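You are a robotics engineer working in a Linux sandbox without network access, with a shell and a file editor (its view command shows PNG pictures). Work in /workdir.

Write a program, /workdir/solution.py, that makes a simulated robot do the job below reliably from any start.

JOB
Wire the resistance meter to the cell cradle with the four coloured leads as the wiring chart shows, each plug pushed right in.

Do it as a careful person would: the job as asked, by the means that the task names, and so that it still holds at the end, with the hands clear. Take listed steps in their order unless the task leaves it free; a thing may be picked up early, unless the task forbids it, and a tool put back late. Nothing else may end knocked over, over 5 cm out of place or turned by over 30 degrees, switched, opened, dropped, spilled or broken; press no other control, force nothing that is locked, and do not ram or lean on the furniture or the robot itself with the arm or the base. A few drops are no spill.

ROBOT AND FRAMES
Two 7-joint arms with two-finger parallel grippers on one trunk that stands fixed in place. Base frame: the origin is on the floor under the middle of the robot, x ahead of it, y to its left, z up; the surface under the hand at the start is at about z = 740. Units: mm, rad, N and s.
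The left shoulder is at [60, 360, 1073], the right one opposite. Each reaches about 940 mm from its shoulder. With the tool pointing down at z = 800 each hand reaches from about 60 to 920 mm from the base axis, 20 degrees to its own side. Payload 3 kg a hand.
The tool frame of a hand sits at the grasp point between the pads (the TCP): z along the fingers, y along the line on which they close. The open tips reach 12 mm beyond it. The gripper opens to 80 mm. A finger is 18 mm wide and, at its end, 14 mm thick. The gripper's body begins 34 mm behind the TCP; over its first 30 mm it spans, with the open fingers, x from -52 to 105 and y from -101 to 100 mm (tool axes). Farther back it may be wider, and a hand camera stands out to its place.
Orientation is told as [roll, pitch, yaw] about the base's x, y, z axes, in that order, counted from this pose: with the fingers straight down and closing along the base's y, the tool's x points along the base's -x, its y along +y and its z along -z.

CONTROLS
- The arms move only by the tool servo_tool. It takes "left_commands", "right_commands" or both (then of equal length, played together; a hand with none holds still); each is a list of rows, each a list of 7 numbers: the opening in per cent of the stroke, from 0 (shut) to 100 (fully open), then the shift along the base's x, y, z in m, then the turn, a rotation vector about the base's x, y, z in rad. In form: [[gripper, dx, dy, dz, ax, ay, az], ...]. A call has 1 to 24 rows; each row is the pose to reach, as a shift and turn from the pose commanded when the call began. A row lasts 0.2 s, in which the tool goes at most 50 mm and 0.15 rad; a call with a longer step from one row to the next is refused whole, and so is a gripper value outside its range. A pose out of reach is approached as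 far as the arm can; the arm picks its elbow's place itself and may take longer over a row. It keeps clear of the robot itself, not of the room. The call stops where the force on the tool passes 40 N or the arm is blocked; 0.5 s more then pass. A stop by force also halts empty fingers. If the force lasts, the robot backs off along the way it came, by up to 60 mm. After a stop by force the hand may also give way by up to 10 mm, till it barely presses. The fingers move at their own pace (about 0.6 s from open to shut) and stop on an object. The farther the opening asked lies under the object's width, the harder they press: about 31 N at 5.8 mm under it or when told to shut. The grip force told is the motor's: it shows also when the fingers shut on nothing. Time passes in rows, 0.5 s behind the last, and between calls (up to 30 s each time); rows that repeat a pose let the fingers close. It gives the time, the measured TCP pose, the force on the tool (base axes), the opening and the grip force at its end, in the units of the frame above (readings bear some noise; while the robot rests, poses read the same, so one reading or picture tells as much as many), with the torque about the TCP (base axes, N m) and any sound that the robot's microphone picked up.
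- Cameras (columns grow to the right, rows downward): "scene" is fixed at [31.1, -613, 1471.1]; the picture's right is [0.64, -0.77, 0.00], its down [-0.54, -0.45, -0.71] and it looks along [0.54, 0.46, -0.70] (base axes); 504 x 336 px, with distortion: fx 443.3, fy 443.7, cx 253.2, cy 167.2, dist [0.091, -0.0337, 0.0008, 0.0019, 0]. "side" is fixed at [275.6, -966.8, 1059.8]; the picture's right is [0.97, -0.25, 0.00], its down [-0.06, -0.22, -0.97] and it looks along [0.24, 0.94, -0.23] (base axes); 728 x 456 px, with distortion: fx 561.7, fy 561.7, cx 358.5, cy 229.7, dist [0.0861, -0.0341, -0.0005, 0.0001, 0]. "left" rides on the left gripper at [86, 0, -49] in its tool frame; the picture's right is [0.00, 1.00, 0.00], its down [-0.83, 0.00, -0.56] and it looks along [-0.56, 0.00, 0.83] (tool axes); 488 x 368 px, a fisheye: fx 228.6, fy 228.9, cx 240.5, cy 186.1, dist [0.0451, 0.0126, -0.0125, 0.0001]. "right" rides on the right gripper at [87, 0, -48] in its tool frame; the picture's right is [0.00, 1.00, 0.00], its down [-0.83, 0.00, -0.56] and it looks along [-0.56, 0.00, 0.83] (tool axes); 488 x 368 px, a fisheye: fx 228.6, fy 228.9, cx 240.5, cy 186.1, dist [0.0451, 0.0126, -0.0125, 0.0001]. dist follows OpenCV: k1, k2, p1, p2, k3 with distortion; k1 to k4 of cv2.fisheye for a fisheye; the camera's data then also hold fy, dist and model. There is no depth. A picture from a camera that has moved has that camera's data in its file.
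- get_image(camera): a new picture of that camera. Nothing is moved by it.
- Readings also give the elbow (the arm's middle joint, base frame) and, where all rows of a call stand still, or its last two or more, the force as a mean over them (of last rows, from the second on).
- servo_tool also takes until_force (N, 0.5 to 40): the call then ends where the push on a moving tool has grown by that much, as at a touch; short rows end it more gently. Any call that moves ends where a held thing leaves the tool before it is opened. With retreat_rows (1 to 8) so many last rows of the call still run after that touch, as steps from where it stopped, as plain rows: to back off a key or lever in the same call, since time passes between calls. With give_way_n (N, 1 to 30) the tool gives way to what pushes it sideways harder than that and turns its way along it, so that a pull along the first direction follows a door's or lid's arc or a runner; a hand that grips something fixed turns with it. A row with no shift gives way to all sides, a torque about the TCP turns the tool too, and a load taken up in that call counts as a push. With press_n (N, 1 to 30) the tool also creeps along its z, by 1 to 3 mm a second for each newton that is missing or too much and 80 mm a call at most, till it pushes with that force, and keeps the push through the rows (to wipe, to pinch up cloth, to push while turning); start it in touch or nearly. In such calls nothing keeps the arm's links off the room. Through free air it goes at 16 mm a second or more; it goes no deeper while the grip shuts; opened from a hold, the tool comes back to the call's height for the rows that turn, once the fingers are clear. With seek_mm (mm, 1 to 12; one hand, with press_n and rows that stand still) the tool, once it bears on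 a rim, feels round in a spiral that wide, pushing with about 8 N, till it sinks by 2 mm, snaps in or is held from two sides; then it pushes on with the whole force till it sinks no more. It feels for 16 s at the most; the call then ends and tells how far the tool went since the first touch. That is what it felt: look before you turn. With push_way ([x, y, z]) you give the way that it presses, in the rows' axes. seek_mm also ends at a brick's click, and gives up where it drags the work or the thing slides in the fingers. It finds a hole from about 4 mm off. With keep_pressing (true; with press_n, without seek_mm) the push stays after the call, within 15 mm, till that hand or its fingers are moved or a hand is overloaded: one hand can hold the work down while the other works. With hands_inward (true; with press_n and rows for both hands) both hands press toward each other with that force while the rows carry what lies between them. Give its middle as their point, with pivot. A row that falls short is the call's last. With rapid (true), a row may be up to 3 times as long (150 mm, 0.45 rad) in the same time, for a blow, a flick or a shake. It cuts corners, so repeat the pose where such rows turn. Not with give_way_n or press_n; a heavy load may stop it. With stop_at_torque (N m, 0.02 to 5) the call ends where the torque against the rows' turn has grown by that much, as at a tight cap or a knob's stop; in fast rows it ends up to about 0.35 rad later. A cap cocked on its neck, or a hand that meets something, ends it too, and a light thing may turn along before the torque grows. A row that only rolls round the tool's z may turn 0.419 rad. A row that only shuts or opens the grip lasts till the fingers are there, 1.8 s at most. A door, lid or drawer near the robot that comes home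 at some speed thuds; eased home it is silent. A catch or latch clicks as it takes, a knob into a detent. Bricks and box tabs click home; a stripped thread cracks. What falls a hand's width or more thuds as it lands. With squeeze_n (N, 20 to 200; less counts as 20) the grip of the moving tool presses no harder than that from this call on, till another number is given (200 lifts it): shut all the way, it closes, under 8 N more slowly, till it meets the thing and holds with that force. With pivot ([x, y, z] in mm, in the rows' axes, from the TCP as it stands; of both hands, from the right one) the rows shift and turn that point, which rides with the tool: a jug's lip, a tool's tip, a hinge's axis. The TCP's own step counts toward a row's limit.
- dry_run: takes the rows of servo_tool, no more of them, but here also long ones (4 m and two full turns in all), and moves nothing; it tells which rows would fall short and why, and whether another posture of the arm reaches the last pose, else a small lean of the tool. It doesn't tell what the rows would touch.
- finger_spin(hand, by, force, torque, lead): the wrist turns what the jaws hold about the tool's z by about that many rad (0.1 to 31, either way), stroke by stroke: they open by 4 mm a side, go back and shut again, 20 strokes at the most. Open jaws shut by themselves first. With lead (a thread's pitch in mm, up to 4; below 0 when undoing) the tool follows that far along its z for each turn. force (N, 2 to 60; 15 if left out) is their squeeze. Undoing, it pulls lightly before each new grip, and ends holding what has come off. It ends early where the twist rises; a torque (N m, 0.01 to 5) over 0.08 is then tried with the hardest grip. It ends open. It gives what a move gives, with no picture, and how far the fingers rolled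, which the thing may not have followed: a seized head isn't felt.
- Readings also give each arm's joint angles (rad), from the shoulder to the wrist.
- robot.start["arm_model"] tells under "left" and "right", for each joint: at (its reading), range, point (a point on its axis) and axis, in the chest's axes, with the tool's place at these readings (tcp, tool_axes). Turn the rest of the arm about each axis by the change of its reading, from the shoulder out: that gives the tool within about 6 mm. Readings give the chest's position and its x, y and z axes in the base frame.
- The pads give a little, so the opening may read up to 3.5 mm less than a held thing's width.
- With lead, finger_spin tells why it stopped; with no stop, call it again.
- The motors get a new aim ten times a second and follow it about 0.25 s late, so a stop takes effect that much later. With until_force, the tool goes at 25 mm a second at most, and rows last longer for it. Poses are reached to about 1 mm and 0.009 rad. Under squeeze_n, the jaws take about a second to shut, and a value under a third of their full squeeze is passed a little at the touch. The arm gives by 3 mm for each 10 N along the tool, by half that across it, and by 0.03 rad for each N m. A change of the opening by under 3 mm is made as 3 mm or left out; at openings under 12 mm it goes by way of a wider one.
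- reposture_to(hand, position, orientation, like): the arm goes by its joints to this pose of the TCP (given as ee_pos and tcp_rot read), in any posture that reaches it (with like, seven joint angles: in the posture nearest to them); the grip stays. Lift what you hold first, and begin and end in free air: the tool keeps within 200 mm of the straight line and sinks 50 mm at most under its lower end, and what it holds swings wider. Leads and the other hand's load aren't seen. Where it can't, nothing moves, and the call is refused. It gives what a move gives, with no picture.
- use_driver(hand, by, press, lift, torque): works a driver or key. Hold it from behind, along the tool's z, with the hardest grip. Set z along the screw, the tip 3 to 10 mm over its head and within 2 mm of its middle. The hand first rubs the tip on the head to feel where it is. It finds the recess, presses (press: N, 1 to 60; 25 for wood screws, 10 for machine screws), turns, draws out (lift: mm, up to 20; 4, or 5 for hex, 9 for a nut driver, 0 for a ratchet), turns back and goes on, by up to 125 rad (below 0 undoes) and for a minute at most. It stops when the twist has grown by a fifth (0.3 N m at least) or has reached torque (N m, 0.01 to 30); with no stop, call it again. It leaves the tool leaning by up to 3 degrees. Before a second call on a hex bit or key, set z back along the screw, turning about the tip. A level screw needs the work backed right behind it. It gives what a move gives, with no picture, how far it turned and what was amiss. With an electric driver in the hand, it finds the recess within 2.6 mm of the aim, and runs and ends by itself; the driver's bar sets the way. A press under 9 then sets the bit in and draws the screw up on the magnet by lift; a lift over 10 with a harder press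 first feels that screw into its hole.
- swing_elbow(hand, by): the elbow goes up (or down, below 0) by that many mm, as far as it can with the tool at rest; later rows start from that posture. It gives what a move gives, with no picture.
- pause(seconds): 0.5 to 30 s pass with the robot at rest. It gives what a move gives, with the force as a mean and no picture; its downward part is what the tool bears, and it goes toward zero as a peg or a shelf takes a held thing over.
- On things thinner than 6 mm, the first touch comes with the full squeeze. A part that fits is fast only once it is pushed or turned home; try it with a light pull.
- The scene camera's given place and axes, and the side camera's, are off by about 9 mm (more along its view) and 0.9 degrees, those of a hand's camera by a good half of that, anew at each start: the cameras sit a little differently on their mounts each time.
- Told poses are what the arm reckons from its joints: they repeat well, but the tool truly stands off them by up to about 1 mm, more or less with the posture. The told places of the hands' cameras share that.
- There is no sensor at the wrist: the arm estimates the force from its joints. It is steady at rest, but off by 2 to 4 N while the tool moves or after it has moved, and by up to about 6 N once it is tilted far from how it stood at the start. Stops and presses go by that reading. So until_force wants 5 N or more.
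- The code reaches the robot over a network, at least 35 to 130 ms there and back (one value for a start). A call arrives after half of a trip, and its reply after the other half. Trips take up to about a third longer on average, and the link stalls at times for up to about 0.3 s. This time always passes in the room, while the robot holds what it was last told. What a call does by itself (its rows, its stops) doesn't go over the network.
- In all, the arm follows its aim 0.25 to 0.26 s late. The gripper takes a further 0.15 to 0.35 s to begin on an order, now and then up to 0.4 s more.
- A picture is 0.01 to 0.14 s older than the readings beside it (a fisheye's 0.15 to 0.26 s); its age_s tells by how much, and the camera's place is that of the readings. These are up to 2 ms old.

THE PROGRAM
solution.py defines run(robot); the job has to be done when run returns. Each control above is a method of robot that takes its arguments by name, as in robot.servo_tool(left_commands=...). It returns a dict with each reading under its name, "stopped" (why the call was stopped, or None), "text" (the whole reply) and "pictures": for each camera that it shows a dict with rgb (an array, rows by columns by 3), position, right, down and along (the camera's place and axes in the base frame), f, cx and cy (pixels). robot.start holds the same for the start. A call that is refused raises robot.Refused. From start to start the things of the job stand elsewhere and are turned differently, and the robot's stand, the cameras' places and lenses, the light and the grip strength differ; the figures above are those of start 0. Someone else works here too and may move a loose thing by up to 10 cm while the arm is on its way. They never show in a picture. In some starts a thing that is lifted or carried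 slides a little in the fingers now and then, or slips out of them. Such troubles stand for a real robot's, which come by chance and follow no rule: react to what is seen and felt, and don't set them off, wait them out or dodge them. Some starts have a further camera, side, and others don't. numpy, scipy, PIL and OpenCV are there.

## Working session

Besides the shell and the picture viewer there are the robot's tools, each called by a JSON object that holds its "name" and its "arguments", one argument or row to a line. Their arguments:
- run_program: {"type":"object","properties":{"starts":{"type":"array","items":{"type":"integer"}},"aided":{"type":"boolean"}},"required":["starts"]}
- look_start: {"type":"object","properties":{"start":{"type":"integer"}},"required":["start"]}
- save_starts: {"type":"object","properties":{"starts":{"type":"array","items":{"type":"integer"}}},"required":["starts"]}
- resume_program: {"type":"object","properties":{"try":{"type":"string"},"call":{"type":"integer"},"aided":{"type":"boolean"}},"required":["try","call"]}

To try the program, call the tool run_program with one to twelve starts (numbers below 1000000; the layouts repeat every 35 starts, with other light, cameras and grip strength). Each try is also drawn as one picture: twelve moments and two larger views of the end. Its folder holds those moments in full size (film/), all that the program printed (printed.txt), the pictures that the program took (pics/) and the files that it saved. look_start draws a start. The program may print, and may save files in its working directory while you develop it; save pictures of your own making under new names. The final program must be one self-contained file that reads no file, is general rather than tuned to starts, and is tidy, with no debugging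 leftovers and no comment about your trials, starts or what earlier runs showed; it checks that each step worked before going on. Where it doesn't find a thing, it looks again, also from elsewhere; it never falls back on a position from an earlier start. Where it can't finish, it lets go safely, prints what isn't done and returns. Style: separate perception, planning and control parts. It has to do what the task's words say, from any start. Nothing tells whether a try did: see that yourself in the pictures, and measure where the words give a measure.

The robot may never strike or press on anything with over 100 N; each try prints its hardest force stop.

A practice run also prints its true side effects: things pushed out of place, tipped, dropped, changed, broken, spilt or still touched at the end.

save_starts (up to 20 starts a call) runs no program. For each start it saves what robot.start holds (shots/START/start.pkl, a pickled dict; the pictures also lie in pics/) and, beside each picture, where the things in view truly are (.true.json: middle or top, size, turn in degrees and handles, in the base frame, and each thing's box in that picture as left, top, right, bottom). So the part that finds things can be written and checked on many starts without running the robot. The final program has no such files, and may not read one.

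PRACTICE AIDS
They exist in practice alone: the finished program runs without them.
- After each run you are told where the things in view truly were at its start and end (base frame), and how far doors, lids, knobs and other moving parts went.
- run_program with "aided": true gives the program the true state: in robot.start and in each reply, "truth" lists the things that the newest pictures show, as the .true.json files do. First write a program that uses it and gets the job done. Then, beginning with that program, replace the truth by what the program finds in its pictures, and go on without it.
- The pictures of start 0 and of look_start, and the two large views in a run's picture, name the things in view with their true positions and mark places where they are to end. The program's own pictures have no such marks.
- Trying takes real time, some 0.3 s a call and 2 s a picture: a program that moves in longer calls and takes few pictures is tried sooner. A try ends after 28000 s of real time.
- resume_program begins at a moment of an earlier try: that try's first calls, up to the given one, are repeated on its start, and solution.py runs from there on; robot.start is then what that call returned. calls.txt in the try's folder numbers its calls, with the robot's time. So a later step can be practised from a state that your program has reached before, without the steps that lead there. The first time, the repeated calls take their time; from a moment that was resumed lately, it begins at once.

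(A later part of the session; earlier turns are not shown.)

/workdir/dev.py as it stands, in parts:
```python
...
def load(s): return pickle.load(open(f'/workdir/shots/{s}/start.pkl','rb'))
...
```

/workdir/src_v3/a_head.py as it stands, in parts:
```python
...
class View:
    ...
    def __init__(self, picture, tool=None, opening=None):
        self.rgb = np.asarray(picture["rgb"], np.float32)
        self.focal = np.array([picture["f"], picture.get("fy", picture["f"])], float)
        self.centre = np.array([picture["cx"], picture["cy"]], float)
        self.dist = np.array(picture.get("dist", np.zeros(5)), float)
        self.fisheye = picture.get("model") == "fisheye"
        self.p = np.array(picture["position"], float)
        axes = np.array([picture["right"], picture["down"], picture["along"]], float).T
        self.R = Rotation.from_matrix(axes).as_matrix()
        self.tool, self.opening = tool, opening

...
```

View /workdir/v/a.png

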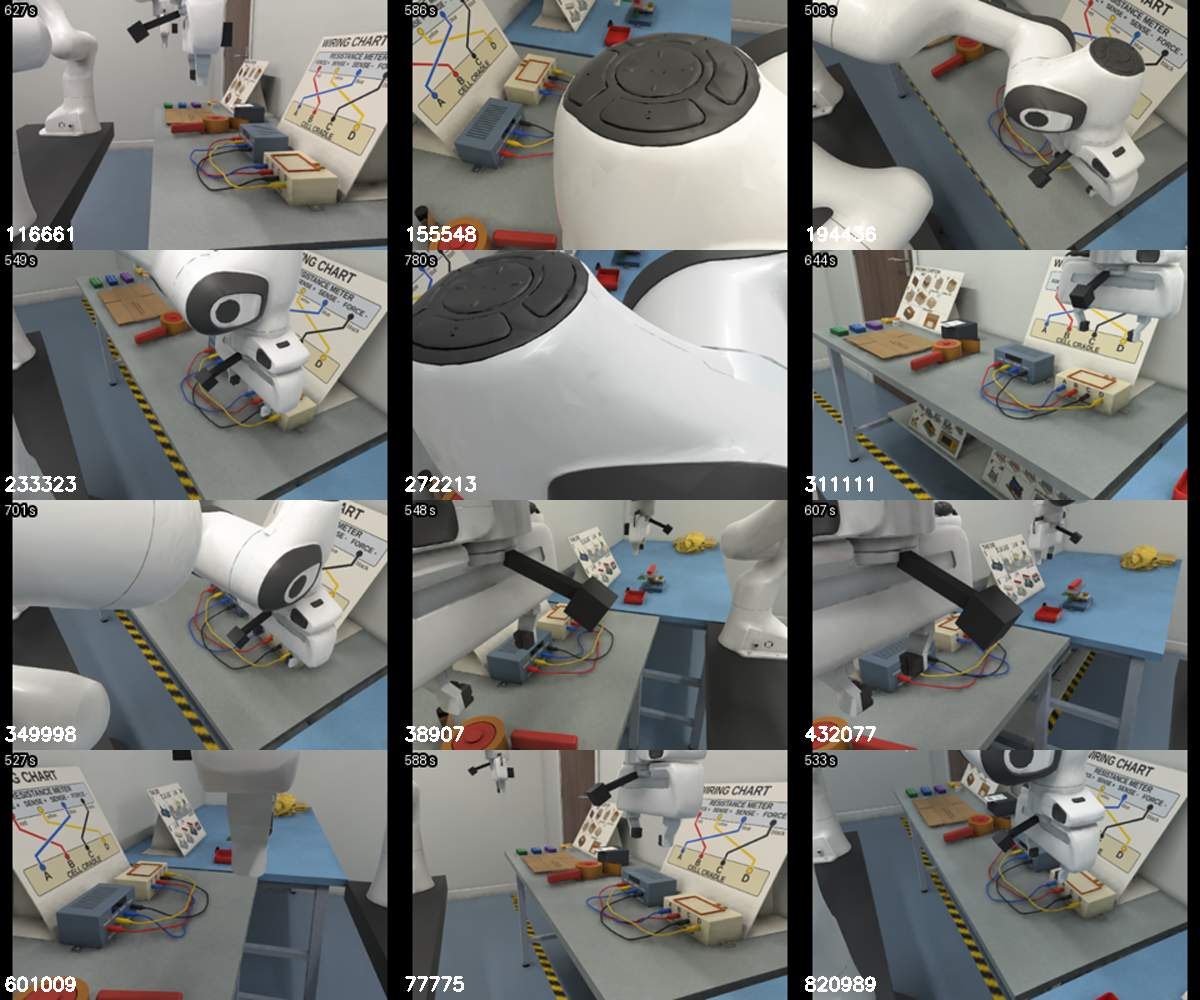

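View /workdir/runs/024_start272213/film.png

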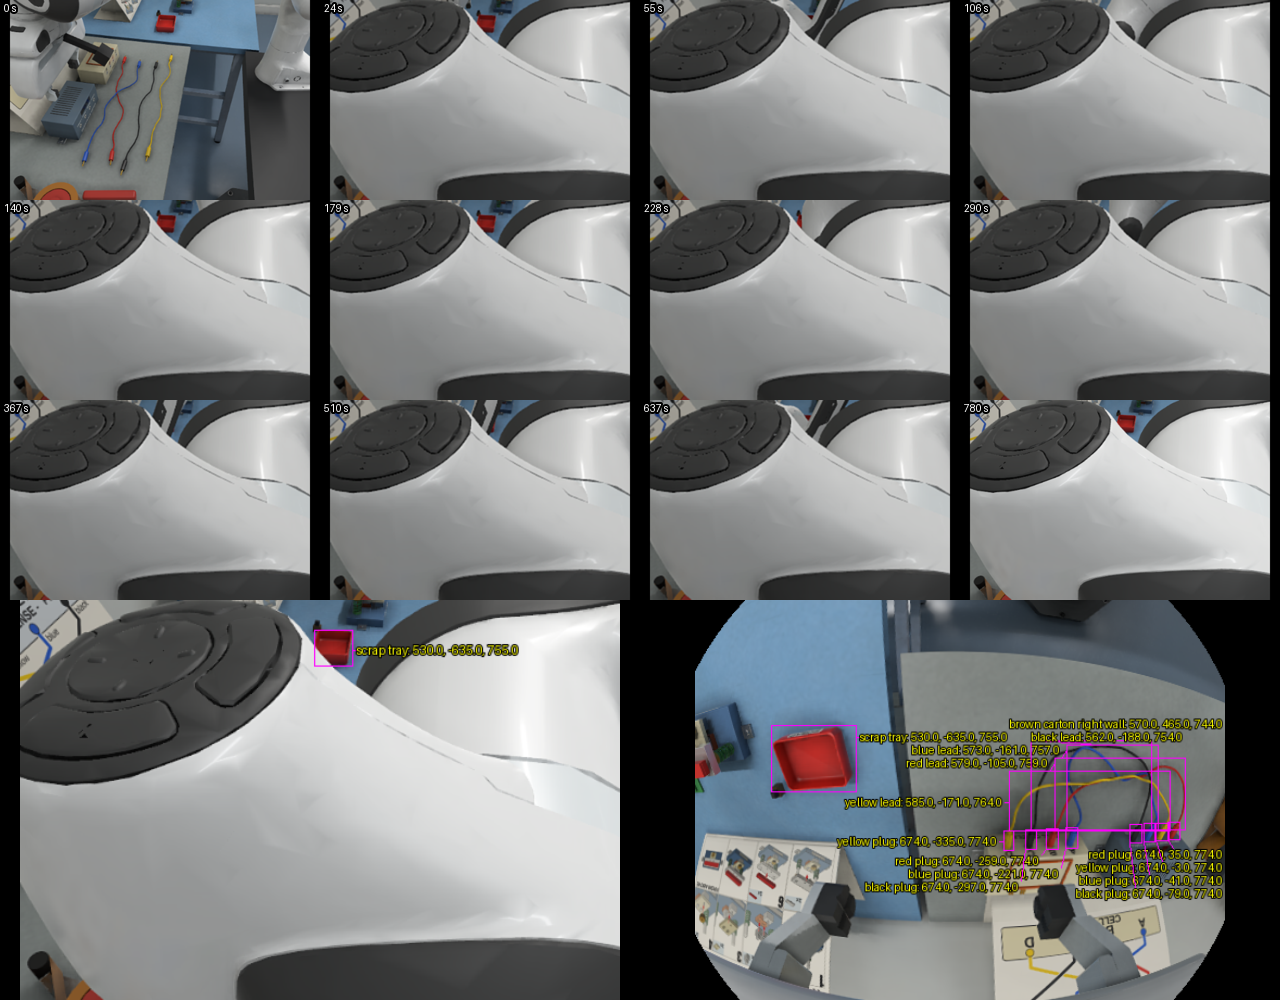

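```bash
cd /workdir && python - <<'EOF'
import cv2,numpy as np,glob,json
ims=[]
for d in sorted(glob.glob('runs/024_*')):
    best=None
    for j in sorted(glob.glob(d+'/pics/*_right.json'))[:9]:
        m=json.load(open(j))
        if m['position'][2]>1000 and (best is None or m['along'][0]>best[0]): best=(m['along'][0],j)
    im=cv2.rotate(cv2.imread(best[1][:-4]+'png'),cv2.ROTATE_180)[20:200,140:350]
    im=cv2.resize(im,None,fx=1.3,fy=1.3,interpolation=cv2.INTER_CUBIC)
    cv2.putText(im,d.split('start')[1],(4,228),0,0.5,(0,0,255),1); ims.append(im)
top=np.vstack([np.hstack(ims[i:i+4]) for i in range(0,12,4)])
end=cv2.imread('runs/024_start349998/film.png')[600:]
end=cv2.resize(end,(top.shape[1],int(end.shape[0]*top.shape[1]/end.shape[1])))
cv2.imwrite('v/a.png',np.vstack([top,end]))
EOF
tail -3 runs/024_start349998/calls.txt; tail -3 runs/024_start233323/calls.txt
```

```text
308 697.6 s servo_tool
309 697.6 s get_image
310 701.2 s servo_tool
247 545.5 s servo_tool
248 545.7 s get_image
249 549.3 s servo_tool
```

View /workdir/v/a.png

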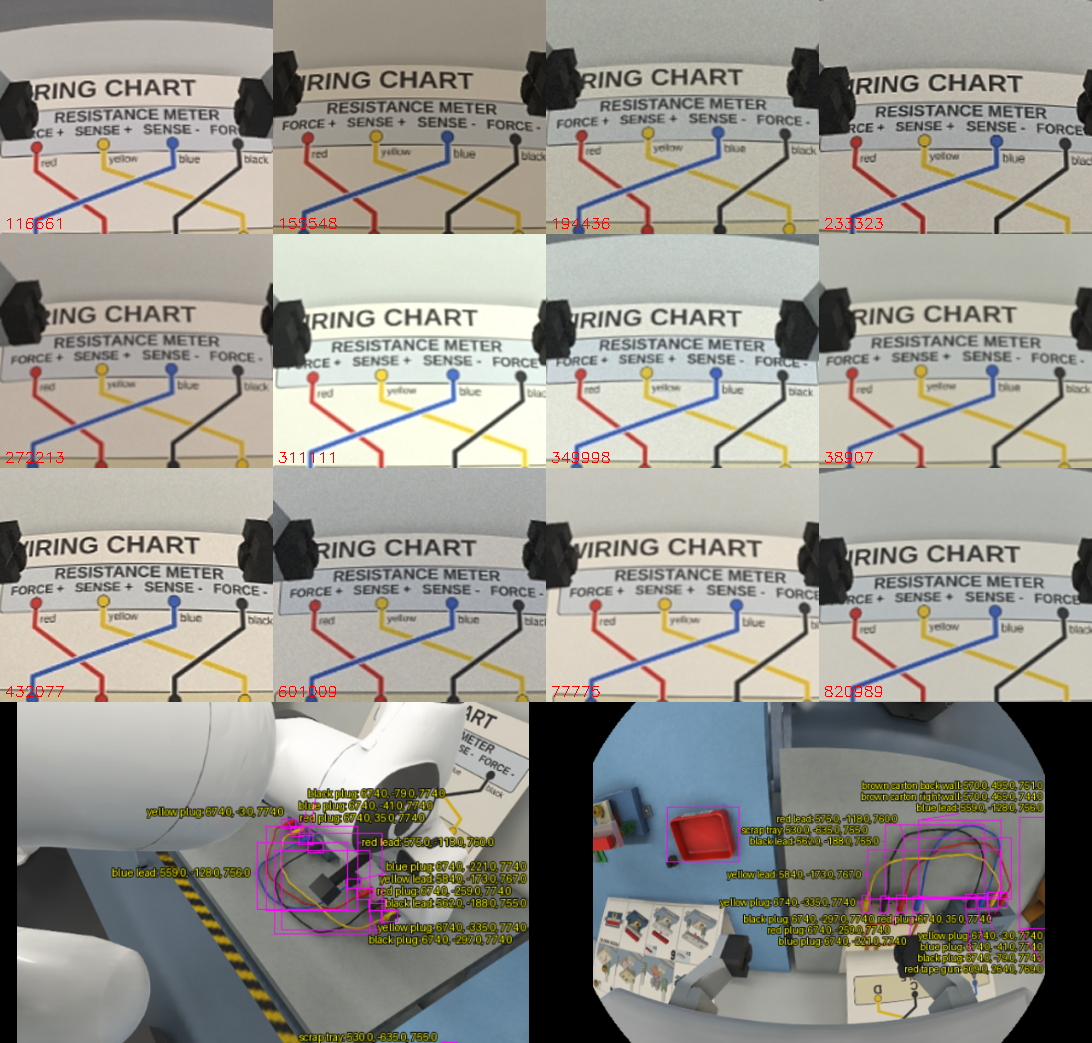

